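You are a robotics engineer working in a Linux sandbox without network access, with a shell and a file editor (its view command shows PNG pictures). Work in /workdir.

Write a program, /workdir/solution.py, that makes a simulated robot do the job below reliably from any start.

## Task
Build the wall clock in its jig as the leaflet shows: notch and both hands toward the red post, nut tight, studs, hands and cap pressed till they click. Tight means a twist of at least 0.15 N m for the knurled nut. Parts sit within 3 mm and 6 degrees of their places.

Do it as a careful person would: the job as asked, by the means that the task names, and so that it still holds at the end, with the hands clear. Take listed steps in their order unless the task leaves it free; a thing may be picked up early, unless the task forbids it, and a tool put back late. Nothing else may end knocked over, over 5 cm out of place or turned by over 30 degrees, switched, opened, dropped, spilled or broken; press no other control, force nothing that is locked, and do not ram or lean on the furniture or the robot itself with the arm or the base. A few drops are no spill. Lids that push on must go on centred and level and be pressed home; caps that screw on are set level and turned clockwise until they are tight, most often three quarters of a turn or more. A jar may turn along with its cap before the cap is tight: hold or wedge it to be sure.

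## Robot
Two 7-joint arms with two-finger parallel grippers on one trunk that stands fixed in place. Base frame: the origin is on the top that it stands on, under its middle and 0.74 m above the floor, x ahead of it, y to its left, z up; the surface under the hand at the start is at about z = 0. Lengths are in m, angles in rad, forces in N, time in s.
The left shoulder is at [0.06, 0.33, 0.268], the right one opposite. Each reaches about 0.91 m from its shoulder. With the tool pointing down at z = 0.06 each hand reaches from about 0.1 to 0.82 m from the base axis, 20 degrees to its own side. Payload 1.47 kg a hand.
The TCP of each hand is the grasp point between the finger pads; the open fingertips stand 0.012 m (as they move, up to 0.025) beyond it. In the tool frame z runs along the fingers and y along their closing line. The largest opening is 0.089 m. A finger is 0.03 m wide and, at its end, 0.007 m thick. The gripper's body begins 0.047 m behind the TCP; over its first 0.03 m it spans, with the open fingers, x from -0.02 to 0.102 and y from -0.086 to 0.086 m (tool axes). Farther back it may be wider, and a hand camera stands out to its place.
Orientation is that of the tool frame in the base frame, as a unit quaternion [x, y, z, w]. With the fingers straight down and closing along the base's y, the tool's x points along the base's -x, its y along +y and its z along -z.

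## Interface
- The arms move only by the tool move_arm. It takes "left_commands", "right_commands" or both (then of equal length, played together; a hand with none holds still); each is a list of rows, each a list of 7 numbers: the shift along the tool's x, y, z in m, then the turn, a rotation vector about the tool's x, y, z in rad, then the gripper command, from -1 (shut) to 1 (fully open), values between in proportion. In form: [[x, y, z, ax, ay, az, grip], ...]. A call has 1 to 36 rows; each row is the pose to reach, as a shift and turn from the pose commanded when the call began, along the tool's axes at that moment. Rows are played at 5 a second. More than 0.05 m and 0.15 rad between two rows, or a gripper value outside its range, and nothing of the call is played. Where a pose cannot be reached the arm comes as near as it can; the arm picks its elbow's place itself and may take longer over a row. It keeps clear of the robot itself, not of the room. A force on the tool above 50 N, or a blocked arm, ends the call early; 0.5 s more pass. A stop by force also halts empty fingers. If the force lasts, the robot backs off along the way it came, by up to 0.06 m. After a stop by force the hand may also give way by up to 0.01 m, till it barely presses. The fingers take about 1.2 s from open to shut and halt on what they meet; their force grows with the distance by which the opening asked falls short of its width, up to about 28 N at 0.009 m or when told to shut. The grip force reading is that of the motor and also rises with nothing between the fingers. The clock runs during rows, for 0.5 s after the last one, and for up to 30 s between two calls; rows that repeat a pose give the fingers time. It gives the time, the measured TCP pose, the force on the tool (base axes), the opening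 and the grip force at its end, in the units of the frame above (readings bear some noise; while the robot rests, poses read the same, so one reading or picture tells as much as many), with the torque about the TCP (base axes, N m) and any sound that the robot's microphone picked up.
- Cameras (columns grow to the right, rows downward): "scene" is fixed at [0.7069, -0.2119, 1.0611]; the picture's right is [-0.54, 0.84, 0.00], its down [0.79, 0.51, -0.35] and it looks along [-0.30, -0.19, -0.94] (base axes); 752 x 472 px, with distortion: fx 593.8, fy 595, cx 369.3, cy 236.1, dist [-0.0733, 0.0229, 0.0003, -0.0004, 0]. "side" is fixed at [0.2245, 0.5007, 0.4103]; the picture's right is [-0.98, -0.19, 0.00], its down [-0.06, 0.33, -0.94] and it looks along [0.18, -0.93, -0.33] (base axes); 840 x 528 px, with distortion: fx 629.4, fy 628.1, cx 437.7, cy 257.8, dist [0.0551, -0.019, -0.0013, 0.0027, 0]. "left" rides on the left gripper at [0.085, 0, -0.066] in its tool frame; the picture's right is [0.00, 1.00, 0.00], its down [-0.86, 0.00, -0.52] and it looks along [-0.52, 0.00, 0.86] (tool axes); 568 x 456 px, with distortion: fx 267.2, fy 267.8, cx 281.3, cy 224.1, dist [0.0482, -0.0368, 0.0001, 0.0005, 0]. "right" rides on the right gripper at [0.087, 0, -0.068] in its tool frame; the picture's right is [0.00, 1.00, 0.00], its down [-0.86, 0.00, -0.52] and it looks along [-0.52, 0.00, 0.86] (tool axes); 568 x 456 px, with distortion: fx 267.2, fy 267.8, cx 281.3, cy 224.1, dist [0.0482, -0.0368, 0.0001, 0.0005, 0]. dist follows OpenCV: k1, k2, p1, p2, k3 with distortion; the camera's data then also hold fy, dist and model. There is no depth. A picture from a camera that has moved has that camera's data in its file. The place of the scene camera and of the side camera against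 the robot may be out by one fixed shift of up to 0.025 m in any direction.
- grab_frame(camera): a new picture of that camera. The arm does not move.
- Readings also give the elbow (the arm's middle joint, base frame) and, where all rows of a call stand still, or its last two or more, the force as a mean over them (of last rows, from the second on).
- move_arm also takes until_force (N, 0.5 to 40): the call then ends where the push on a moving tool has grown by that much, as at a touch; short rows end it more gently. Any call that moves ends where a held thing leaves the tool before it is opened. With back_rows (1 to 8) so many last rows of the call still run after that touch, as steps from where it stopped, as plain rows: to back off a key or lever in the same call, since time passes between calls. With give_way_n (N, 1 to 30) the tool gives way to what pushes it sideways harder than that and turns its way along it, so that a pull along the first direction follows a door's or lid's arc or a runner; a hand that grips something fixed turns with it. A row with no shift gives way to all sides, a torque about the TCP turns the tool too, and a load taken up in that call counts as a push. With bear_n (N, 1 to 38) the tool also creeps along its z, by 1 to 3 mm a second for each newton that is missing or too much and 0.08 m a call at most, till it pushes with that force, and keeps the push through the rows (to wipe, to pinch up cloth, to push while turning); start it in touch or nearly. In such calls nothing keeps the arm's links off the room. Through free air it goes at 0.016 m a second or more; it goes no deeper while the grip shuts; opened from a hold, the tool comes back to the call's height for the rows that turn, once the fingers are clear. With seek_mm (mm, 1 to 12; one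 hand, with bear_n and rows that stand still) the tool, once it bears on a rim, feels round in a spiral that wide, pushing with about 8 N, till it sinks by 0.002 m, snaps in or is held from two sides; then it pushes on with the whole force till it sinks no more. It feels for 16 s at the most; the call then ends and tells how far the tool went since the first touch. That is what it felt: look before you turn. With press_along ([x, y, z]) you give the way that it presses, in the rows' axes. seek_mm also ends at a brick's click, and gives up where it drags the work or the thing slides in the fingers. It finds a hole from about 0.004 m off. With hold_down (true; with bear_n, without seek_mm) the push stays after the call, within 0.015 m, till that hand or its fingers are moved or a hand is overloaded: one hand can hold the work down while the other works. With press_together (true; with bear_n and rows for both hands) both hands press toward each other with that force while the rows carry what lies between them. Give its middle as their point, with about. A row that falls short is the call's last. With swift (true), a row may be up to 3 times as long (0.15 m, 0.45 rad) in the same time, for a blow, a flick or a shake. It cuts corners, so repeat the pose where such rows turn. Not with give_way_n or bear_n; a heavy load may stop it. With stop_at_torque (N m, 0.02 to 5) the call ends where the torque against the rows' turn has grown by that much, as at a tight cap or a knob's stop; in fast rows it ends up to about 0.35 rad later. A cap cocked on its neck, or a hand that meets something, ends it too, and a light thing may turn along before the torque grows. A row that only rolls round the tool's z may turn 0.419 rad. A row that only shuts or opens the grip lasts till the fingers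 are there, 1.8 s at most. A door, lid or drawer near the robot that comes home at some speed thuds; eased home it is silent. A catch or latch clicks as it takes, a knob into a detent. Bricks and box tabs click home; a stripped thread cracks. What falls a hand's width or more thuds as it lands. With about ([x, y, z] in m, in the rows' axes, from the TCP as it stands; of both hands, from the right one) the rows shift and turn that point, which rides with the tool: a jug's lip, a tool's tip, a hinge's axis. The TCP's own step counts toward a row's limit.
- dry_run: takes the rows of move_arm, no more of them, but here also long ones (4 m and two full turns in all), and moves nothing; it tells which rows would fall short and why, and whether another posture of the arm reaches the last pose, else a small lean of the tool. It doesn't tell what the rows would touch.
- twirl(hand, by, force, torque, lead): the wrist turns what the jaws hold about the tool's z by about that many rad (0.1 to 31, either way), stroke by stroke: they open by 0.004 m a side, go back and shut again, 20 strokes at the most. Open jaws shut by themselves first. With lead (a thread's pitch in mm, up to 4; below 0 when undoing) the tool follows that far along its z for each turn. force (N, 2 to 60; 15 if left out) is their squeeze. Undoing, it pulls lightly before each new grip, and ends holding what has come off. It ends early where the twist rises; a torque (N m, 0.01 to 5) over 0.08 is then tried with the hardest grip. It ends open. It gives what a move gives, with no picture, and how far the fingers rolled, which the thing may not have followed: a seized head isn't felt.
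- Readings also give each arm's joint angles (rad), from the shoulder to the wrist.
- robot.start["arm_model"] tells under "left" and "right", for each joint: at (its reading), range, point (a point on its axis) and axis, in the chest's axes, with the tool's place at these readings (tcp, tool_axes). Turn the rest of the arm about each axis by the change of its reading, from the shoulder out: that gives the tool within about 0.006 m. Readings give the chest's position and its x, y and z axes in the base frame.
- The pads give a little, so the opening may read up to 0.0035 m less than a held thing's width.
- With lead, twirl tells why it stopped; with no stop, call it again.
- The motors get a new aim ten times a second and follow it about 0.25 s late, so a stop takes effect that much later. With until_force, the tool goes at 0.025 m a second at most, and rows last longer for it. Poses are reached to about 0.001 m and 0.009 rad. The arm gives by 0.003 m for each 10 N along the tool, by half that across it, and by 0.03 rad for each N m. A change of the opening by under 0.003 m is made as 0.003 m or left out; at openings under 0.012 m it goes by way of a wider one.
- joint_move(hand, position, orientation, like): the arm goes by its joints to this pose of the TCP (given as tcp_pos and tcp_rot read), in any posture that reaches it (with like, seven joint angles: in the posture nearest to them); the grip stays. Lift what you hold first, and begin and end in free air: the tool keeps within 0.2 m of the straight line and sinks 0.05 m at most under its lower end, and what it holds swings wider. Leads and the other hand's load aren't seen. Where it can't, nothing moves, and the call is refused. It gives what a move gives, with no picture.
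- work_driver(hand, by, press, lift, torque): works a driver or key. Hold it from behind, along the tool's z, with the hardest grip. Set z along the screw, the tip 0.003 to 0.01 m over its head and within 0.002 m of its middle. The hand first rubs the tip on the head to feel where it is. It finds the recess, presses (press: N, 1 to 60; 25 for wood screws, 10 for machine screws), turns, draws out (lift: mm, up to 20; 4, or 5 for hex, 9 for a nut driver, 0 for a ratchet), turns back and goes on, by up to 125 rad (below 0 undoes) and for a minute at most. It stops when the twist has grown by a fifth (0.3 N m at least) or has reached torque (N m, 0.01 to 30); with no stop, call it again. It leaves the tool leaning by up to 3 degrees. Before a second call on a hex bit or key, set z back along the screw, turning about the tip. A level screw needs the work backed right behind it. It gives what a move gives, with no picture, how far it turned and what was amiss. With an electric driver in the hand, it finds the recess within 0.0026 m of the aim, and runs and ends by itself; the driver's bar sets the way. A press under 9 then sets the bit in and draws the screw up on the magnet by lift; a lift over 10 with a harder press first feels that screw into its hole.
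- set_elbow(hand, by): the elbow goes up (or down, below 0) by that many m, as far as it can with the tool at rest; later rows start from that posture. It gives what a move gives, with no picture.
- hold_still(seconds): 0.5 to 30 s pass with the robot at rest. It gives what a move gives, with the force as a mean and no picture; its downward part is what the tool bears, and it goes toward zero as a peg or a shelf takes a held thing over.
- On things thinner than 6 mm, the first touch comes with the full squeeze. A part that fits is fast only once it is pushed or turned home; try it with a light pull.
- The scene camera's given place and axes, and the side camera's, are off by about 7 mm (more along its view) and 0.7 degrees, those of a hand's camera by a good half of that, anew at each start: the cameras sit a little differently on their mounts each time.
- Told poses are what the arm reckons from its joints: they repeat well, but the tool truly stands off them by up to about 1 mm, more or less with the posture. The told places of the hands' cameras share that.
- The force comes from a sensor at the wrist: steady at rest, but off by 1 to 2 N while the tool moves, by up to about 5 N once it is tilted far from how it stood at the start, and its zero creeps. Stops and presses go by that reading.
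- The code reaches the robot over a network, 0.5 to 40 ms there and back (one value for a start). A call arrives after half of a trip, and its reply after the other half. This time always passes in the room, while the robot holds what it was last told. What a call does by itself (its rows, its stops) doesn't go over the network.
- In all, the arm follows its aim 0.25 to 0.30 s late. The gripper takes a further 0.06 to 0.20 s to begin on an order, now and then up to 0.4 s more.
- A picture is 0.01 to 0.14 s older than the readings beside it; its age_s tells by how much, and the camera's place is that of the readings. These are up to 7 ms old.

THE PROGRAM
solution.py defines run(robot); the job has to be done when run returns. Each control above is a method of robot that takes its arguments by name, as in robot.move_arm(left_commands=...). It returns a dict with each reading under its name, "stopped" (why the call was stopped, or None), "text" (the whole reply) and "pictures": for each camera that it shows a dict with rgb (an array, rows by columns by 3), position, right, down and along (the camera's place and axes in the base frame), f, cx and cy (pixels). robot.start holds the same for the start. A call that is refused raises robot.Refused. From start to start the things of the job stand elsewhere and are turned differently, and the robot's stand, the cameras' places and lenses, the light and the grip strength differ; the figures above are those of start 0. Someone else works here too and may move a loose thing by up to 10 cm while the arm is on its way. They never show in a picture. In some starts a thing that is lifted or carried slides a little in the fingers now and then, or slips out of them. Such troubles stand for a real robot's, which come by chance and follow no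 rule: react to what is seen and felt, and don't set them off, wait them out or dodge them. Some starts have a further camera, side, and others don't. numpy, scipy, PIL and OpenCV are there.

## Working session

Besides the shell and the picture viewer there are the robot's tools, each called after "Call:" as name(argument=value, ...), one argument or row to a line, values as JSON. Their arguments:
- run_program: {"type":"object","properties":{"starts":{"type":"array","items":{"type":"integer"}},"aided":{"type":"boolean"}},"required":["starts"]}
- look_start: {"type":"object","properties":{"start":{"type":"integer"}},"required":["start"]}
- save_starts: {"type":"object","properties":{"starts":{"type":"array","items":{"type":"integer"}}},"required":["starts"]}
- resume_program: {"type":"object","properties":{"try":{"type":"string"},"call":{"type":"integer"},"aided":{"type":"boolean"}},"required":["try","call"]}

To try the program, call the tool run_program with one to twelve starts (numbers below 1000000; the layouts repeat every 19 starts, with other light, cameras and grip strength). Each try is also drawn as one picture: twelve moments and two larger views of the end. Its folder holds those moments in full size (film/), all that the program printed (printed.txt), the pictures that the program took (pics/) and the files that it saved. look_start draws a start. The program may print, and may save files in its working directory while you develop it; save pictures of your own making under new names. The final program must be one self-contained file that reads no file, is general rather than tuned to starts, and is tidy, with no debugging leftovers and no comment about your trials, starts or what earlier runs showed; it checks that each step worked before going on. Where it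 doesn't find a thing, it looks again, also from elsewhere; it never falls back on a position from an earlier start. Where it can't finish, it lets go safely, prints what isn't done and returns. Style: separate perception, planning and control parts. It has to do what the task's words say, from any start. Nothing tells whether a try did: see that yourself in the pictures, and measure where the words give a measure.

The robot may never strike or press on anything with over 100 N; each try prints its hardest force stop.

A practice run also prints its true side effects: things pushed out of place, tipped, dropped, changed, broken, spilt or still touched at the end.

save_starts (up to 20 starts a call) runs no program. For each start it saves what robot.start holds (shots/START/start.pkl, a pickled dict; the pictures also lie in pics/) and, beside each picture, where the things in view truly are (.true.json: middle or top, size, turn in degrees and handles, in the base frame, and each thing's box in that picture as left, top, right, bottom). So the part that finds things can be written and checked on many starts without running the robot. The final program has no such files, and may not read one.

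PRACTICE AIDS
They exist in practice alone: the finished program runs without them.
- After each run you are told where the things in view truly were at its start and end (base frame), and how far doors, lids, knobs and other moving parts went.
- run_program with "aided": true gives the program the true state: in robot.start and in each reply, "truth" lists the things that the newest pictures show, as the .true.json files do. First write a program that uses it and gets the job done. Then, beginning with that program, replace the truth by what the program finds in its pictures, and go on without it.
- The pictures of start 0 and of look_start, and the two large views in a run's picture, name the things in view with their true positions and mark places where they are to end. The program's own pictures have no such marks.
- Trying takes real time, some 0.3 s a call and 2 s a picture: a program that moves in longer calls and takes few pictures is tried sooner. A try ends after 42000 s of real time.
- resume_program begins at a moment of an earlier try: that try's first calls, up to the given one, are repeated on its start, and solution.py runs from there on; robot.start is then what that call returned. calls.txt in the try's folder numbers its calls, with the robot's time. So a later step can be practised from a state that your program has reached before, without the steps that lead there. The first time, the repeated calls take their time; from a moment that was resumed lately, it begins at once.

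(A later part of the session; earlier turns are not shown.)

```bash
cd /workdir && cat src/00_head.py src/10_models.py
```

```text
"""Builds the wall clock in its jig with the arm that stands nearer to it.

The file has five parts: geometry and the kit's dimensions, perception, planning, control and the job itself.
Lengths are in metres, angles in radians, forces in newtons. A pose is a 4 x 4 matrix in the base frame.
"""
import copy
import itertools
from contextlib import suppress
from dataclasses import dataclass, replace
from functools import cached_property, partial

import cv2
import numpy as np
from scipy import ndimage
from scipy.optimize import least_squares
from scipy.spatial.transform import Rotation
import pickle, time, traceback  #DBG
np.set_printoptions(precision=4, suppress=True, linewidth=250)  #DBG
_LOG = {'file': None, 'n': 0, 't0': time.time(), 't': 0, 'calls': 0}  #DBG
def log(*a):  #DBG
    if _LOG['file'] is None: _LOG['file'] = open('log.txt', 'w', buffering=1)  #DBG
    print('[%d %.0f %.0f]' % (_LOG['calls'], _LOG['t'], time.time() - _LOG['t0']), *a, file=_LOG['file'])  #DBG
def _watch(limit):  #DBG
    import threading, os, ctypes  #DBG
    main = threading.get_ident()  #DBG
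    def bark():  #DBG
        time.sleep(limit); log('WATCHDOG'); ctypes.pythonapi.PyThreadState_SetAsyncExc(ctypes.c_ulong(main), ctypes.py_object(KeyboardInterrupt)); time.sleep(60); os._exit(3)  #DBG
    threading.Thread(target=bark, daemon=True).start()  #DBG
def mm(v): return np.round(np.asarray(v, float) * 1e3, 2)  #DBG

# ======================================================================================================================
# Geometry
# ======================================================================================================================

X, Y, Z = np.eye(3)


class Trouble(Exception):
    """A step could not be done."""
    def __init__(self, *a): log('RAISED', *a); super().__init__(*a)  #DBG


def unit(vector):
    vector = np.asarray(vector, float)
    return vector / np.linalg.norm(vector, axis=-1, keepdims=True)


def wrap(angle):
    return (angle + np.pi) % (2 * np.pi) - np.pi


def make_pose(position=(0, 0, 0), turn=None):
    """The pose with this position and this turn, given as a matrix or as a rotation vector."""
    pose = np.eye(4)
    pose[:3, 3] = position
    if turn is not None:
        turn = np.asarray(turn, float)
        pose[:3, :3] = turn if turn.ndim == 2 else cv2.Rodrigues(turn)[0]
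    return pose


def flat_pose(x, y, yaw=0.0, z=0.0):
    return make_pose((x, y, z), yaw * Z)


def inverse(pose):
    return make_pose(-pose[:3, :3].T @ pose[:3, 3], pose[:3, :3].T)


def place(pose, points):
    """Points given in the frame of a pose, expressed in the frame that the pose is given in."""
    return np.asarray(points, float) @ pose[:3, :3].T + pose[:3, 3]


def shifted(pose, shift):
    return make_pose(shift) @ pose


def turned(pose, point, turn):
    """The pose turned by a rotation vector about a point."""
    point = np.asarray(point, float)
    return make_pose(point, turn) @ make_pose(-point) @ pose


def turn_of(pose):
    return Rotation.from_matrix(pose[..., :3, :3]).as_rotvec()


def yaw_of(pose):
    return np.arctan2(pose[1, 0], pose[0, 0])


def heading(yaw):
    return np.array([np.cos(yaw), np.sin(yaw), 0.0])


def hand_down(position, yaw, lean=0.0):
    """A tool pose with the fingers down and the camera on the side `yaw`; with `lean` the wrist goes that way too."""
    return flat_pose(*position[:2], yaw, position[2]) @ make_pose(turn=lean * Y) @ make_pose(turn=np.pi * X)


@dataclass
class Box:
    pose: np.ndarray
    half: np.ndarray

    @classmethod
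    def spanning(cls, frame, low, high):
        low, high = np.array(low, float), np.array(high, float)
        return cls(frame @ make_pose((low + high) / 2), (high - low) / 2)

    def distance(self, points):
        over = np.abs((points - self.pose[:3, 3]) @ self.pose[:3, :3]) - self.half
        return np.linalg.norm(np.maximum(over, 0), axis=-1) + np.minimum(over.max(-1), 0)

    def crossing(self, start, ways, margin):
        """Where the lines start + t * way enter and leave the solid, grown by the margin."""
        start, ways = (start - self.pose[:3, 3]) @ self.pose[:3, :3], ways @ self.pose[:3, :3] + 1e-12
        ends = np.stack([(side * (self.half + margin) - start) / ways for side in (-1, 1)])
        return ends.min(0).max(-1), ends.max(0).min(-1)


@dataclass
class Column:
    """An upright cylinder."""
    centre: np.ndarray
    radius: float
    low: float
    high: float

    def distance(self, points):
        side = np.hypot(points[..., 0] - self.centre[0], points[..., 1] - self.centre[1]) - self.radius
        ends = np.maximum(self.low - points[..., 2], points[..., 2] - self.high)
        return np.hypot(np.maximum(side, 0), np.maximum(ends, 0)) + np.minimum(np.maximum(side, ends), 0)

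    def crossing(self, start, ways, margin):
        enter, leave = round_crossing(start[:2] - self.centre[:2], ways[..., :2], self.radius + margin)
        ends = np.stack([(height - start[2]) / (ways[..., 2] + 1e-12) for height in (self.low - margin, self.high + margin)])
        return np.maximum(enter, ends.min(0)), np.minimum(leave, ends.max(0))


@dataclass
class Ball:
    centre: np.ndarray
    radius: float

    def distance(self, points):
        return np.linalg.norm(points - self.centre, axis=-1) - self.radius

    def crossing(self, start, ways, margin):
        return round_crossing(start - self.centre, ways, self.radius + margin)


def round_crossing(start, ways, radius):
    """Where lines enter and leave a circle or sphere about the origin; they leave first if they miss it."""
    square = (ways * ways).sum(-1) + 1e-18
    nearest = -(ways @ start) / square
    excess = nearest ** 2 - (start @ start - radius ** 2) / square
    half = np.sign(excess) * np.sqrt(np.abs(excess))
    return nearest - half, nearest + half


def hidden(solids, eye, points, margin):
    """Which points have a solid, grown by the margin, between them and the eye."""
    blocked = np.zeros(np.shape(points)[:-1], bool)
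    for solid in solids:
        enter, leave = solid.crossing(eye, points - eye, margin)
        blocked |= (enter < leave) & (enter < 1) & (enter > 0)
    return blocked


def distance_to(solids, points):
    nearest = np.full(np.shape(points)[:-1], np.inf)
    for solid in solids:
        nearest = np.minimum(nearest, solid.distance(points))
    return nearest


# ----------------------------------------------------------------------------------------------------------------------
# Dimensions. The jig's frame lies on the table under the shaft, with x toward the red post.
# ----------------------------------------------------------------------------------------------------------------------

PLATE_LOW, PLATE_HIGH = (-0.07, -0.07, 0.0), (0.115, 0.07, 0.01)
POSTS = [(x, y) for x in (-0.055, 0.055) for y in (-0.055, 0.055)]
POST_RADIUS, POST_TOP = 0.0059, 0.0663
RED_POST, RED_POST_RADIUS, RED_POST_TOP = (0.098, 0.0), 0.0039, 0.08
HOUSING_HALF, POCKET_HALF, HOUSING_TOP = 0.0358, 0.0288, 0.057
MOVEMENT_HALF, MOVEMENT_TOP = 0.028, 0.061
SHAFT_STEPS = [(0.004, 0.085), (0.0027, 0.093), (0.0018, 0.1), (0.0012, 0.105)]  # radius and top of each step
THREAD_TOP, SHAFT_TIP = SHAFT_STEPS[0][1], SHAFT_STEPS[-1][1]

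BOARD_HALF, BOARD_TOP, RIDGE_TOP = (0.08, 0.125), 0.014, 0.022
BOARD_HOLES = [(-0.058, y) for y in (0.052, 0.0, -0.052, -0.104)]
RIDGES = [((0.052, y), 0.003) for y in (0.102, 0.058, -0.01, -0.052)]  # middle and half width; all are 0.036 long
RIDGES += [((-0.005, y), 0.005) for y in (0.1, 0.048)] + [((-0.005, y), 0.003) for y in (-0.063, -0.103)]

FACE_RADIUS, FACE_THICKNESS = 0.1, 0.006
NOTCH_ROOT, NOTCH_HALF_WIDTH = 0.093, 0.005
STUD_HOLES = [0.08 * heading(quarter * np.pi / 2) for quarter in range(4)]
STAND_RADIUS, STAND_TOP = 0.045, 0.04

LEAFLET_HALF_WIDTH, LEAFLET_TOP, LEAFLET_SLOPE = 0.21, 0.265, 0.62  # its frame lies under its lower edge


@dataclass(frozen=True)
class Part:
    """A part that goes on the shaft. Its frame lies in its underside, at the hole, with x toward its long end."""
    name: str
    radius: float
    hole: float
    height: float
    seat: float  # height of its underside in the finished clock
    slot: tuple = None  # x, y and yaw on the parts board
    tips: float = 0.0  # how high above its underside the fingertips should stand
    blade: tuple = ()  # half of the outline of its long end
    grips: tuple = (0.0,)  # the places along its x where it can be taken, the best first


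HANGER = Part("hanger", 0.01, 0.0043, 0.002, 0.061, (-0.005, -0.062, -np.pi / 2), -0.002,
              ((-0.01, 0.004), (-0.004, 0.01), (0.046, 0.01), (0.052, 0.004)), (0.021, 0.032, 0.044, 0.008))
RUBBER = Part("rubber washer", 0.0105, 0.0044, 0.003, 0.063, (-0.005, 0.1, 0.0), -0.002)
BRASS = Part("brass washer", 0.01, 0.0043, 0.002, 0.072, (-0.005, 0.048, 0.0), -0.003)
NUT = Part("nut", 0.0125, 0.004, 0.009, 0.074)
HOUR = Part("hour hand", 0.007, 0.0026, 0.007, 0.086, (0.052, 0.09, -np.pi / 2), 0.001,
            ((-0.015, 0.0043), (0.004, 0.003), (0.036, 0.0055), (0.051, 0.0)))
MINUTE = Part("minute hand", 0.007, 0.00175, 0.007, 0.093, (0.052, -0.02, -np.pi / 2), 0.001,
              ((-0.015, 0.0043), (0.004, 0.003), (0.05, 0.004), (0.071, 0.0)))
CAP = Part("cap", 0.0065, 0.0015, 0.011, 0.1)
FACE = Part("clock face", FACE_RADIUS, 0.0046, FACE_THICKNESS, 0.066)
BOARD_PARTS = (HANGER, RUBBER, BRASS, HOUR, MINUTE)
SKEW_LIMIT = np.radians(5.5)


@dataclass(frozen=True)
class Body:
    """A small turned part that lies about loose: convex pieces, each given as rings of radius and height."""
    name: str
    pieces: tuple

    def rings(self, piece):
        angles = np.arange(24) * np.pi / 12
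        return np.array([(radius * np.cos(angle), radius * np.sin(angle), z) for radius, z in piece for angle in angles])

    def underside(self, pose):
        return min(place(pose, self.rings(piece))[:, 2].min() for piece in self.pieces)

    @property
    def width(self):
        return 2 * max(radius for radius, _ in self.pieces[0])

    @property
    def height(self):
        return max(z for _, z in self.pieces[0])

    @property
    def middle(self):
        return self.height / 2 * Z

    @property
    def reach(self):
        return max(np.hypot(radius, z - self.middle[2]) for piece in self.pieces for radius, z in piece)


STUD_PIN = 0.006
STUD_BODY = Body("stud", (((0.006, 0.0), (0.006, 0.0088), (0.0048, 0.01), (0.005, 0.0012)),
                          ((0.0024, 0.0), (0.0024, -0.0046), (0.0013, -0.006))))
NUT_BODY = Body("nut", (((0.0125, 0.0), (0.0125, 0.009)),))
CAP_BODY = Body("cap", (((0.0065, 0.0), (0.0065, 0.009), (0.0045, 0.011), (0.005, 0.002)),))
BODIES = {NUT: NUT_BODY, CAP: CAP_BODY}


@dataclass(eq=False)
class Item:
    """A loose part and where it lies."""
    body: Body
    pose: np.ndarray
    attempts: int = 0

    @property
    def centre(self):
        return place(self.pose, self.body.middle)

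    @property
    def axis(self):
        return self.pose[:3, 2]

    @property
    def ball(self):
        return Ball(self.centre, self.body.reach)


@dataclass
class Load:
    """What the hand holds: a Part or a Body, its pose in the tool frame, the opening, and where the tool took it."""
    thing: object
    held: np.ndarray
    width: float
    origin: np.ndarray

    def balls(self):
        """Spheres that fill it, in the tool frame."""
        thing = self.thing
        if isinstance(thing, Body):
            rows = [(0, 0, thing.height / 2, thing.height / 2)]
        else:
            rows = [(x, 0, 0.003, 0.004) for x in np.arange(thing.blade[0][0], thing.blade[-1][0], 0.008)] if thing.blade else []
        rows = np.reshape(rows, (-1, 4))
        return np.c_[place(self.held, rows[:, :3]), rows[:, 3]]


CAMERA_PLACE, CAMERA_SLANT = (0.086, 0.0, -0.067), 0.543  # in the tool frame; it looks past the fingertips
POLE_LEAN = 0.255  # of the pole on the robot's trunk, backward
FULL_OPENING = 0.089
FINGER_HALF_WIDTH, FINGER_THICKNESS = 0.015, 0.007


def fingertip(opening):
    """How far the fingertips stand beyond the TCP."""
    return float(np.interp(opening, [0, 0.008, 0.025, 0.04, 0.06, 0.089], [0.0244, 0.025, 0.0252, 0.0241, 0.021, 0.0124]))


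def gripper_balls(opening):
    """Spheres that fill the gripper, in the tool frame; those of the fingers come first."""
    tip, half = fingertip(opening), opening / 2
    rows = []
    for side, (back, radius) in itertools.product((-1, 1), ((0.003, 0.0035), (0.009, 0.0035), (0.018, 0.006),
                                                           (0.027, 0.006), (0.036, 0.006), (0.045, 0.008))):
        rows += [(x, side * (half + radius), tip - back, radius)
                 for x in np.linspace(-1, 1, 6 if radius < 0.005 else 4) * (FINGER_HALF_WIDTH - 0.85 * radius)]
    joint, knuckle = np.array([half + 0.01, tip - 0.055]), np.array([0.043 + 0.362 * opening, -0.043 - 0.36 * opening])
    for side, x, share in itertools.product((-1, 1), (-0.006, 0.006), np.linspace(0, 1, 4)):
        y, z = joint + share * (knuckle - joint)
        rows.append((x, side * y, z, 0.01))
    rows += [(x, y, -0.063, 0.013) for x in (-0.01, 0.01) for y in (-0.036, -0.012, 0.012, 0.036)]
    rows += [(0, y, z, 0.028) for y in (-0.021, 0.021) for z in (-0.085, -0.11, -0.135)]
    rows += [(-0.043, y, z, 0.012) for y in (-0.007, 0.007) for z in (-0.093, -0.117)]
    rows += [(0.087, 0, -0.087, 0.023), (0.058, 0, -0.112, 0.012)]
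    rows += [(0, 0, z, 0.04) for z in (-0.17, -0.21, -0.25)]
    return np.array(rows)


def jig_solids(jig):
    return [Box.spanning(jig, PLATE_LOW, PLATE_HIGH),
            Box.spanning(jig, (-HOUSING_HALF, -HOUSING_HALF, 0), (HOUSING_HALF, HOUSING_HALF, HOUSING_TOP)),
            Box.spanning(jig, (-MOVEMENT_HALF, -MOVEMENT_HALF, 0), (MOVEMENT_HALF, MOVEMENT_HALF, MOVEMENT_TOP)),
            Column(jig[:2, 3], 0.004, 0, SHAFT_TIP),
            Column(place(jig, (*RED_POST, 0)), RED_POST_RADIUS, 0, RED_POST_TOP),
            *[Column(place(jig, (*post, 0)), POST_RADIUS, 0, POST_TOP) for post in POSTS]]


def board_solids(board):
    return [Box.spanning(board, (-BOARD_HALF[0], -BOARD_HALF[1], 0), (*BOARD_HALF, BOARD_TOP)),
            *[Box.spanning(board, (x - 0.018, y - half, 0), (x + 0.018, y + half, RIDGE_TOP)) for (x, y), half in RIDGES]]


def part_solids(part, pose):
    solids = [Column(pose[:2, 3], part.radius, pose[2, 3], pose[2, 3] + part.height)]
    if part.blade:
        xs, ys = zip(*part.blade)
        solids.append(Box.spanning(pose, (min(xs), -max(ys), 0), (max(xs), max(ys), 0.002)))
    return solids
```

```bash
cd /workdir && cat src/32_bench.py src/34_grasps.py
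```

```text
def viewpoint(target, distance, azimuth, elevation):
    """The tool pose from which the hand camera sees a target, well clear of the fingers in the picture."""
    tool = hand_down(np.zeros(3), azimuth, np.pi / 2 - elevation - CAMERA_SLANT + 0.21)
    eye = target + distance * (heading(azimuth) * np.cos(elevation) + Z * np.sin(elevation))
    return shifted(tool, eye - place(tool, CAMERA_PLACE))


def other_sides(view, target):
    """Azimuths from which a target looks clearly different than it does in a view."""
    away = view.eye - target
    return np.arctan2(away[1], away[0]) + np.array([1.0, -1.0, 1.5, -1.5, 2.1, -2.1])


def gripper_solids(tools, opening):
    """The spheres of the gripper, at these poses, that come near the bench top."""
    balls = gripper_balls(opening)
    return [Ball(centre, radius) for tool in tools for centre, radius in zip(place(tool, balls[:, :3]), balls[:, 3])
            if centre[2] - radius < 0.04]


def leaflet_solid(leaflet, spare=0.0):
    length = LEAFLET_TOP * np.hypot(1, LEAFLET_SLOPE)
    return Box.spanning(leaflet @ make_pose(turn=np.arctan(LEAFLET_SLOPE) * Y),
                        (-0.003, -LEAFLET_HALF_WIDTH - 0.005 - spare, 0), (0.2, LEAFLET_HALF_WIDTH + 0.005 + spare, length + 0.01))


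class Bench:
    """What is known of the things on the bench. The work area is laid out in the jig's frame."""

    AREA_LOW, AREA_HIGH = (-0.31, -0.58), (0.31, 0.4)

    def __init__(self, jig):
        self.jig = self.shaft = jig
        self.board = self.leaflet = self.stand = None
        self.face = None  # while it lies on its stand
        self.dial = None  # the face once it is in the jig
        self.stack = []  # the parts that are on the shaft
        self.studs = []  # the holes that have a stud in them
        self.waiting = {}  # poses of the parts that came on the board
        self.loose = []
        self.reserved = []  # space that loose parts have to stay out of
        self.other_arm = []
        self.surprises = []  # where the arm has met something that is not on the map

    @property
    def face_seat(self):
        """The pose of the face's underside with its hole on the shaft and its notch round the red post."""
        toward = place(self.jig, (*RED_POST, 0)) - self.shaft[:3, 3]
        return flat_pose(*self.shaft[:2, 3], np.arctan2(toward[1], toward[0]), FACE.seat)

    def hole(self, index, turn=0.0):
        """The pose of a stud in a hole; its x points outward, and then turned by `turn`."""
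        return self.dial @ make_pose(STUD_HOLES[index]) @ flat_pose(0, 0, index * np.pi / 2 + turn)

    @property
    def open_holes(self):
        return [index for index in range(len(STUD_HOLES)) if index not in self.studs]

    def seat(self, part):
        return shifted(self.shaft, part.seat * Z)

    @property
    def fittings(self):
        """The solids of what has been mounted above the face."""
        solids = [solid for part in self.stack if part.seat > FACE.seat for solid in part_solids(part, self.seat(part))]
        top = FACE.seat + FACE_THICKNESS + STUD_BODY.height + 0.001
        return solids + [Column(self.hole(index)[:2, 3], STUD_BODY.width / 2, FACE.seat, top) for index in self.studs]

    def room(self):
        """The bench top, the robot's trunk, and the space round the work area, which is taken to be occupied."""
        return [Box.spanning(np.eye(4), (-2, -2, -1), (2, 2, 0)),
                Box.spanning(make_pose(0.11 * Z, -POLE_LEAN * Y), (-0.024, -0.024, 0), (0.024, 0.024, 1)),
                Column(np.zeros(2), 0.052, 0, 0.085),
                Box.spanning(np.eye(4), (-0.13, -0.032, 0.08), (0.072, 0.032, 0.112)),
                Box.spanning(np.eye(4), (-0.5, -0.15, 0.7), (-0.03, 0.15, 2)),
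                Box.spanning(self.jig, (0.46, -2, 0), (1, 2, 2)), Box.spanning(self.jig, (-1, -2, 0), (1, -1.17, 2)),
                Box.spanning(self.jig, (-0.1, 0.42, 0), (1, 2, 0.06)), Box.spanning(self.jig, (-0.12, 0.58, 0), (1, 2, 0.3))]

    def things(self, but=None):
        """The things of the job, apart from the loose parts."""
        solids = jig_solids(self.jig) + self.fittings
        solids += [solid for part, pose in self.waiting.items() if part is not but for solid in part_solids(part, pose)]
        if self.board is not None:
            solids += board_solids(self.board)
        if self.leaflet is not None:
            solids.append(leaflet_solid(self.leaflet))
        if self.stand is not None:
            solids.append(Column(self.stand, STAND_RADIUS, 0, STAND_TOP))
        for face in (self.face, self.dial):
            if face is not None and face is not but:
                solids.append(Column(face[:2, 3], FACE_RADIUS, face[2, 3] - FACE_THICKNESS, face[2, 3]))
        return solids

    def obstacles(self, but=None):
        solids = self.room() + self.things(but) + self.other_arm + self.surprises
        solids += [item.ball for item in self.loose if item is not but]
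        if self.leaflet is None:
            solids.append(leaflet_solid(self.jig @ flat_pose(0.12, 0), 0.15))
        if self.board is None or self.stand is None:
            solids.append(Box.spanning(self.jig, (*self.AREA_LOW, 0), (*self.AREA_HIGH, 0.05)))
        return solids

    def level(self, points):
        """The height of the surface on which a loose part would lie at these points."""
        points = np.asarray(points, float)
        level = np.zeros(points.shape[:-1])
        for solid in jig_solids(self.jig)[:1] + (board_solids(self.board)[:1] if self.board is not None else []):
            inside = solid.distance(points * (1, 1, 0) + solid.pose[2, 3] * Z) < 0
            level = np.where(inside, 2 * solid.half[2], level)
        return level

    def level_under(self, item):
        """The height of the surface that a loose part rests on, which may be a higher one than that under its middle."""
        levels = self.level(item.centre + np.array([(0, 0, 0), *ring(0.004, 0)]))
        return float(levels[np.argmin(np.abs(levels - item.body.underside(item.pose)))])

    def neighbours(self, item):
        return [other.ball for other in self.loose if other is not item]

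    def elbow_room(self, item):
        return float(distance_to(self.neighbours(item) + self.things(), item.centre))

    def crowding(self, tools, opening):
        """How many loose parts the gripper would run into at these poses."""
        solids = gripper_solids(tools, opening)
        return sum(distance_to(solids, item.centre) < item.body.reach + 0.003 for item in self.loose)

    def reserve(self, passes):
        self.reserved = [ball for tool, opening in passes for ball in gripper_solids([tool], opening)]

    def surface(self, cell, low=AREA_LOW, high=AREA_HIGH):
        """A grid of points on the surfaces of a part of the work area."""
        steps = [np.arange(start, end, cell) for start, end in zip(low, high)]
        grid = place(self.jig, np.stack(np.meshgrid(*steps, [0.0], indexing="ij"), -1)[:, :, 0])
        grid[..., 2] = self.level(grid)
        return grid

    def in_the_way(self, item):
        """Whether a loose part lies where the face would hinder its pick, or where the hand has to pass."""
        room = 0.17 if item.body is STUD_BODY else 0.135
        return (np.linalg.norm((item.centre - self.jig[:3, 3])[:2]) < room
                or distance_to(self.reserved, item.centre) < item.body.reach + 0.006)

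    def free_spots(self, near, shoulder):
        """Open spots on the bench top, within easy reach, at which to put a loose part down; the nearest first."""
        spots = self.surface(0.02, (-0.24, -0.52), (0.3, 0.36)).reshape(-1, 3)
        solids = self.obstacles()[1:] + [Column(shoulder, 0.068, 0, 1)]
        reach = np.linalg.norm((spots - shoulder)[:, :2], axis=1)
        spots = spots[(distance_to(solids + self.reserved, spots + 0.008 * Z) > 0.042) & (distance_to(solids, spots + 0.17 * Z) > 0.11)
                      & (np.linalg.norm(spots - self.jig[:3, 3], axis=1) > 0.19) & (reach > 0.27) & (reach < 0.72)]
        return spots[np.argsort(np.linalg.norm(spots - near, axis=1))]


# ----------------------------------------------------------------------------------------------------------------------
# Grasps
# ----------------------------------------------------------------------------------------------------------------------

TIP = fingertip(0.015)
ALL_ROUND = np.arange(12) * np.pi / 6
PAD_END = TIP - 0.002
STUD_OFFSET = -0.0115  # a stud is held at the pads' edge, so that its pin stands clear of the fingers


@dataclass
class Grasp:
    tool: np.ndarray
    width: float  # of the part between the pads
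    gap: float = 0.011  # by how much more the jaws are open before they shut
    cost: float = 0.0
    spare: float = 0.001  # the fingertips feel for what the part lies on and stay this far off it; None if they don't
    from_above: bool = False  # whether the hand comes straight down rather than along its fingers

    @property
    def way(self):
        return -Z if self.from_above else self.tool[:3, 2]

    def back(self, distance):
        return shifted(self.tool, -distance * self.way)

    def chain(self):
        """Above the part, and at the part with enough lift for the clearance from its support not to count."""
        return [self.back(0.025), shifted(self.tool, 0.0025 * Z)]

    def following(self, old, new):
        """The grasp after its part has turned out to lie at the new pose rather than the old one."""
        tool = turned(self.tool, old[:3, 3], turn_of(new @ inverse(old)) * Z)
        return replace(self, tool=shifted(tool, (new - old)[:3, 3] * (1, 1, 0)))


def fingers_at(point, yaw, lean=0.0, offset=0.0):
    """The tool pose that has a point between the fingertips, `offset` from their middle toward the camera."""
    return hand_down(point, yaw, lean) @ make_pose((-offset, 0, -TIP))


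def lowest_corner(tool):
    return place(tool, [(-FINGER_HALF_WIDTH, 0, TIP), (FINGER_HALF_WIDTH, 0, TIP)])[:, 2].min()


def squared(held):
    """The pose of a part in the tool frame once the pads have centred it and turned its flanks to themselves."""
    axis, side = held[:3, 2], Y * np.sign(held[1, 1] + 1e-9)
    if abs(axis[1]) > 0.7:
        return held
    axis = unit(axis * (1, 0, 1))
    return make_pose(held[:3, 3] * (1, 0, 1), np.array([np.cross(side, axis), side, axis]).T)


def part_grasps(part, pose, solids):
    """The grasps of a flat part, however it lies, that bring the pads far enough down its edges.

    The pads end short of the fingertips, so on a bare surface only the corners of far-leaning fingers get a hold."""
    solids = [solid for solid in solids if solid.distance(pose[:3, 3]) < 0.3]
    width, gap = 2 * part.radius, 0.012
    balls = np.r_[gripper_balls(width + gap), gripper_balls(width)]
    if part.blade:
        yaws = np.arctan2(-pose[0, 1], pose[1, 1]) + ALL_ROUND[::6]
    else:
        yaws = yaw_of(pose) + ALL_ROUND if abs(pose[2, 2]) > 0.98 else np.arctan2(pose[1, 2], pose[0, 2]) + ALL_ROUND[::6]
    slants = ((0.0, 0.0), (-0.2, -0.009), (0.2, 0.009), (-0.6, -0.013), (0.6, 0.013), (-1.15, -0.0214))
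    sinks = np.linspace(0, max(part.height / 2 - part.tips, 0.0025), 13)
    grasps = []
    for (rank, x), yaw, (lean, offset) in itertools.product(enumerate(part.grips), yaws, slants):
        edge = place(pose, x * X + np.linspace(0, part.height, 21)[:, None] * Z)
        tool = fingers_at(edge[10], yaw, lean, offset)
        tool = shifted(tool, (edge[10, 2] - lowest_corner(tool)) * Z)
        centres = place(tool, balls[:, :3]) - np.r_[-0.02, -0.01, sinks][:, None, None] * Z
        free = int(np.cumprod((distance_to(solids, centres) - balls[:, 3]).min(1) > -0.0005).sum()) - 2
        if free > 0:
            tool, grounded = shifted(tool, -sinks[free - 1] * Z), free < len(sinks)
            across, _, along = place(inverse(tool), edge).T
            hold = part.height * np.mean((np.abs(across) < FINGER_HALF_WIDTH) & (along < PAD_END))
            if hold > 0.0006:
                cost = 2.2 * abs(lean) ** 0.5 + 1500 * max(0.0018 - hold, 0) + 0.5 * grounded + 0.2 * rank
                grasps.append(Grasp(tool, width, gap, cost, 0.0 if grounded else None, True))
    return sorted(grasps, key=lambda grasp: grasp.cost)[:40]


def mounting_grasps(item, level):
    """The grasps in which a loose part can be mounted; there are none if it lies the wrong way."""
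    foot = item.centre * (1, 1, 0) + (level + 0.001) * Z
    if item.body is STUD_BODY:
        tools = [fingers_at(foot, np.arctan2(item.axis[1], item.axis[0]), 0, STUD_OFFSET)] if abs(item.axis[2]) < 0.15 else []
    else:
        tools = [fingers_at(foot + 0.001 * Z, yaw) for yaw in ALL_ROUND] if item.axis[2] > 0.98 else []
    return [Grasp(tool, item.body.width) for tool in tools]


def bites(item):
    """The ways for the jaws to shut on a loose part: yaws, turns away from them, line of touch, width and cost."""
    body, along = item.body, np.arctan2(item.axis[1], item.axis[0])
    flank = place(item.pose, np.linspace(0, body.height, 21)[:, None] * Z)
    if abs(item.axis[2]) > 0.97:
        yield [0.0], np.arange(48) * np.pi / 24, flank, body.width, np.zeros(48)
    else:
        turns = np.array([0, -0.2, 0.2, -0.4, 0.4] if body is STUD_BODY else [0.0])
        yield [along, along + np.pi], turns, flank, body.width, 2 * np.abs(turns)
    if body is STUD_BODY and abs(item.axis[2]) < 0.15:
        ends = place(item.pose, (body.height - STUD_PIN) / 2 * Z) + np.linspace(-0.002, 0.002, 9)[:, None] * Z
        yield [along - np.pi / 2, along + np.pi / 2], np.zeros(1), ends, body.height + STUD_PIN, np.full(1, 0.8)


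def shifting_grasps(item, level, gap, solids, count=60):
    """The best grasps of any kind, the jaws open by `gap` more than the part is wide, that keep the gripper clear."""
    solids = [solid for solid in solids if solid.distance(item.centre) < 0.3]
    best_offset = STUD_OFFSET if item.body is STUD_BODY and abs(item.axis[2]) > 0.97 else 0.0
    leans = np.outer((0.3, 0.6, 0.85, 1.05), (-1, 1)).ravel().tolist() + [0.0]
    offsets = np.outer((0.006, 0.0105, 0.013), (-1, 1)).ravel().tolist() + [0.0]
    grasps = []
    for yaws, turns, touch, width, turn_costs in bites(item):
        middle, balls = touch.mean(0), gripper_balls(width + gap)
        spins = np.array([turned(np.eye(4), middle, turn * Z) for turn in turns])
        for yaw, lean, offset, lift in itertools.product(yaws, leans, offsets, (0.001, 0.003, 0.005)):
            tool = fingers_at(middle, yaw, lean, offset)
            tool = tool @ make_pose(Z * (lowest_corner(tool) - level - lift) / np.cos(lean))
            x, _, z = place(inverse(tool), touch).T
            hold = np.linalg.norm(touch[-1] - touch[0]) * np.mean((np.abs(x) < FINGER_HALF_WIDTH - 0.002) & (z < PAD_END))
            if hold > 0.0035:
                tools = spins @ tool
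                centres = np.einsum("nab,mb->nma", tools[:, :3, :3], balls[:, :3]) + tools[:, None, :3, 3] + 0.0025 * Z
                clearances = (distance_to(solids, centres) - balls[:, 3]).min(1)
                costs = (0.8 * abs(lean) + 25 * abs(offset - best_offset) + 150 * max(0.007 - hold, 0) + turn_costs
                         + 400 * np.maximum(0.003 - clearances, 0))
                grasps += [Grasp(tools[index], width, gap, costs[index]) for index in np.flatnonzero(clearances > 0.0002)]
    chosen = {}
    for grasp in sorted(grasps, key=lambda grasp: grasp.cost):
        chosen.setdefault(tuple(np.round(2.5 * grasp.tool[:3, ::2]).flat), grasp)
    return list(chosen.values())[:count]


def setting_down(body, held):
    """Tool poses, best first, that set a part down at the origin so that it comes to rest the right way."""
    options = []
    for lean in np.arange(-23, 19) * 0.05:
        tool = hand_down(np.zeros(3), 0.0, lean)
        tool = shifted(tool, -place(tool @ held, body.middle))
        underside, upness = body.underside(tool @ held), np.arccos(abs((tool @ held)[2, 2]))
        floor = min(underside, lowest_corner(tool))
        tilt = max(np.pi / 2 - upness - 0.45 * (abs(held[2, 2]) > 0.8), 0) if body is STUD_BODY else upness
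        options.append((6 * tilt + 150 * (underside - floor) + 0.1 * abs(lean), shifted(tool, -floor * Z)))
    return [tool for _, tool in sorted(options, key=lambda option: option[0])[:2]]


@dataclass
class Pinch:
    """A way to take the face by its rim: at an angle from the notch, with the tool's y up (1) or down (-1)."""
    angle: float
    side: int

    OPENING, DEPTH, PITCH, TILT, CARRY = 0.018, 0.016, np.radians(22), np.radians(8), 0.122

    def tool(self, face, pitch=0.0, depth=DEPTH):
        out, up = heading(self.angle), self.side * Z
        rim = out * FACE_RADIUS - FACE_THICKNESS / 2 * Z
        flat = make_pose(rim + out * (TIP - depth), np.array([np.cross(out, up), up, -out]).T)
        return face @ turned(flat, rim, pitch * np.cross(out, Z))

    def scoop(self, face, share):
        """The stand is too low for a level hand, so the hand comes in pitched and tips the face up to meet it."""
        out = heading(self.angle)
        tipped = face @ turned(np.eye(4), -out * STAND_RADIUS - FACE_THICKNESS * Z, share * self.TILT * np.cross(out, Z))
        return self.tool(tipped, (1 - share) * self.PITCH)

    def chain(self, face, seat):
        """From before the face on its stand to behind the face on its seat."""
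        lifted, over = (shifted(pose, (self.CARRY - pose[2, 3]) * Z) for pose in (face, seat))
        halfway = flat_pose(*(lifted + over)[:2, 3] / 2, yaw_of(lifted + over), self.CARRY)
        return [self.tool(face, self.PITCH, -0.015), self.scoop(face, 0), self.scoop(face, 1),
                self.tool(lifted), self.tool(halfway), *self.ending(seat)]

    def ending(self, seat):
        """Over the seat, on it, and drawn back from it."""
        face = shifted(seat, FACE_THICKNESS * Z)
        return [self.tool(shifted(face, (self.CARRY - face[2, 3]) * Z)), self.tool(face), self.tool(face, depth=-0.008)]


def notch_hook(face, turn, height, side, flip, lean):
    """The tool pose that has one finger of the jaws, open by 0.05, in the notch of a face turned on its stand."""
    upright = hand_down((0.1095, side * 0.0285, fingertip(0.05) + height), flip)
    return face @ flat_pose(0, 0, turn) @ turned(upright, (0.0945 + 0.007 * max(-lean, 0), 0, height), lean * Y)


class HoleSearch:
    """Works out how a held part is off from the places and heights at which it was stopped on its way down.

    Each barrier is given by the height of its top, its x in the part's frame and the play that the part has on it."""

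    def __init__(self, barriers, spreads):
        self.barriers = sorted(barriers, reverse=True)
        random = np.random.default_rng(0)
        self.errors = random.normal(size=(4000, 3)) * spreads * random.choice([1, 2, 4], (4000, 1))
        self.weights = np.exp(-0.3 * np.linalg.norm(self.errors / np.maximum(spreads, 1e-9), axis=1))

    def is_through(self, height):
        return height < self.barriers[-1][0] - 0.0025

    def explains(self, height):
        return any(abs(top - height) < 0.0018 for top, _, _ in self.barriers)

    def chances(self, offsets):
        """For each barrier, error and offset (x, y, yaw), the chance of passing."""
        x, y, yaw = np.moveaxis(self.errors + np.asarray(offsets)[..., None, :], -1, 0)
        return np.array([0.5 + 0.47 * np.tanh((play + 0.0002 - np.hypot(x, y + arm * yaw)) / 0.0003) for _, arm, play in self.barriers])

    def stopped(self, offset, height):
        """Takes a stop into account and tells the offset to try next."""
        index = int(np.argmin([abs(top - height) for top, _, _ in self.barriers]))
        chances = self.chances(offset)
        self.weights = self.weights * chances[:index].prod(0) * (1 - chances[index])
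        self.weights /= self.weights.sum()
        trials = -self.errors[np.random.default_rng(0).choice(len(self.errors), 150, p=self.weights)]
        return trials[np.argmax(self.chances(trials).prod(0) @ self.weights)]


def shaft_barriers(hole, seat):
    """The steps of the shaft that a part with this hole has to pass."""
    return [(top, 0.0, max(hole - radius, 0.0003)) for radius, top in SHAFT_STEPS if top > seat + 0.002]
```

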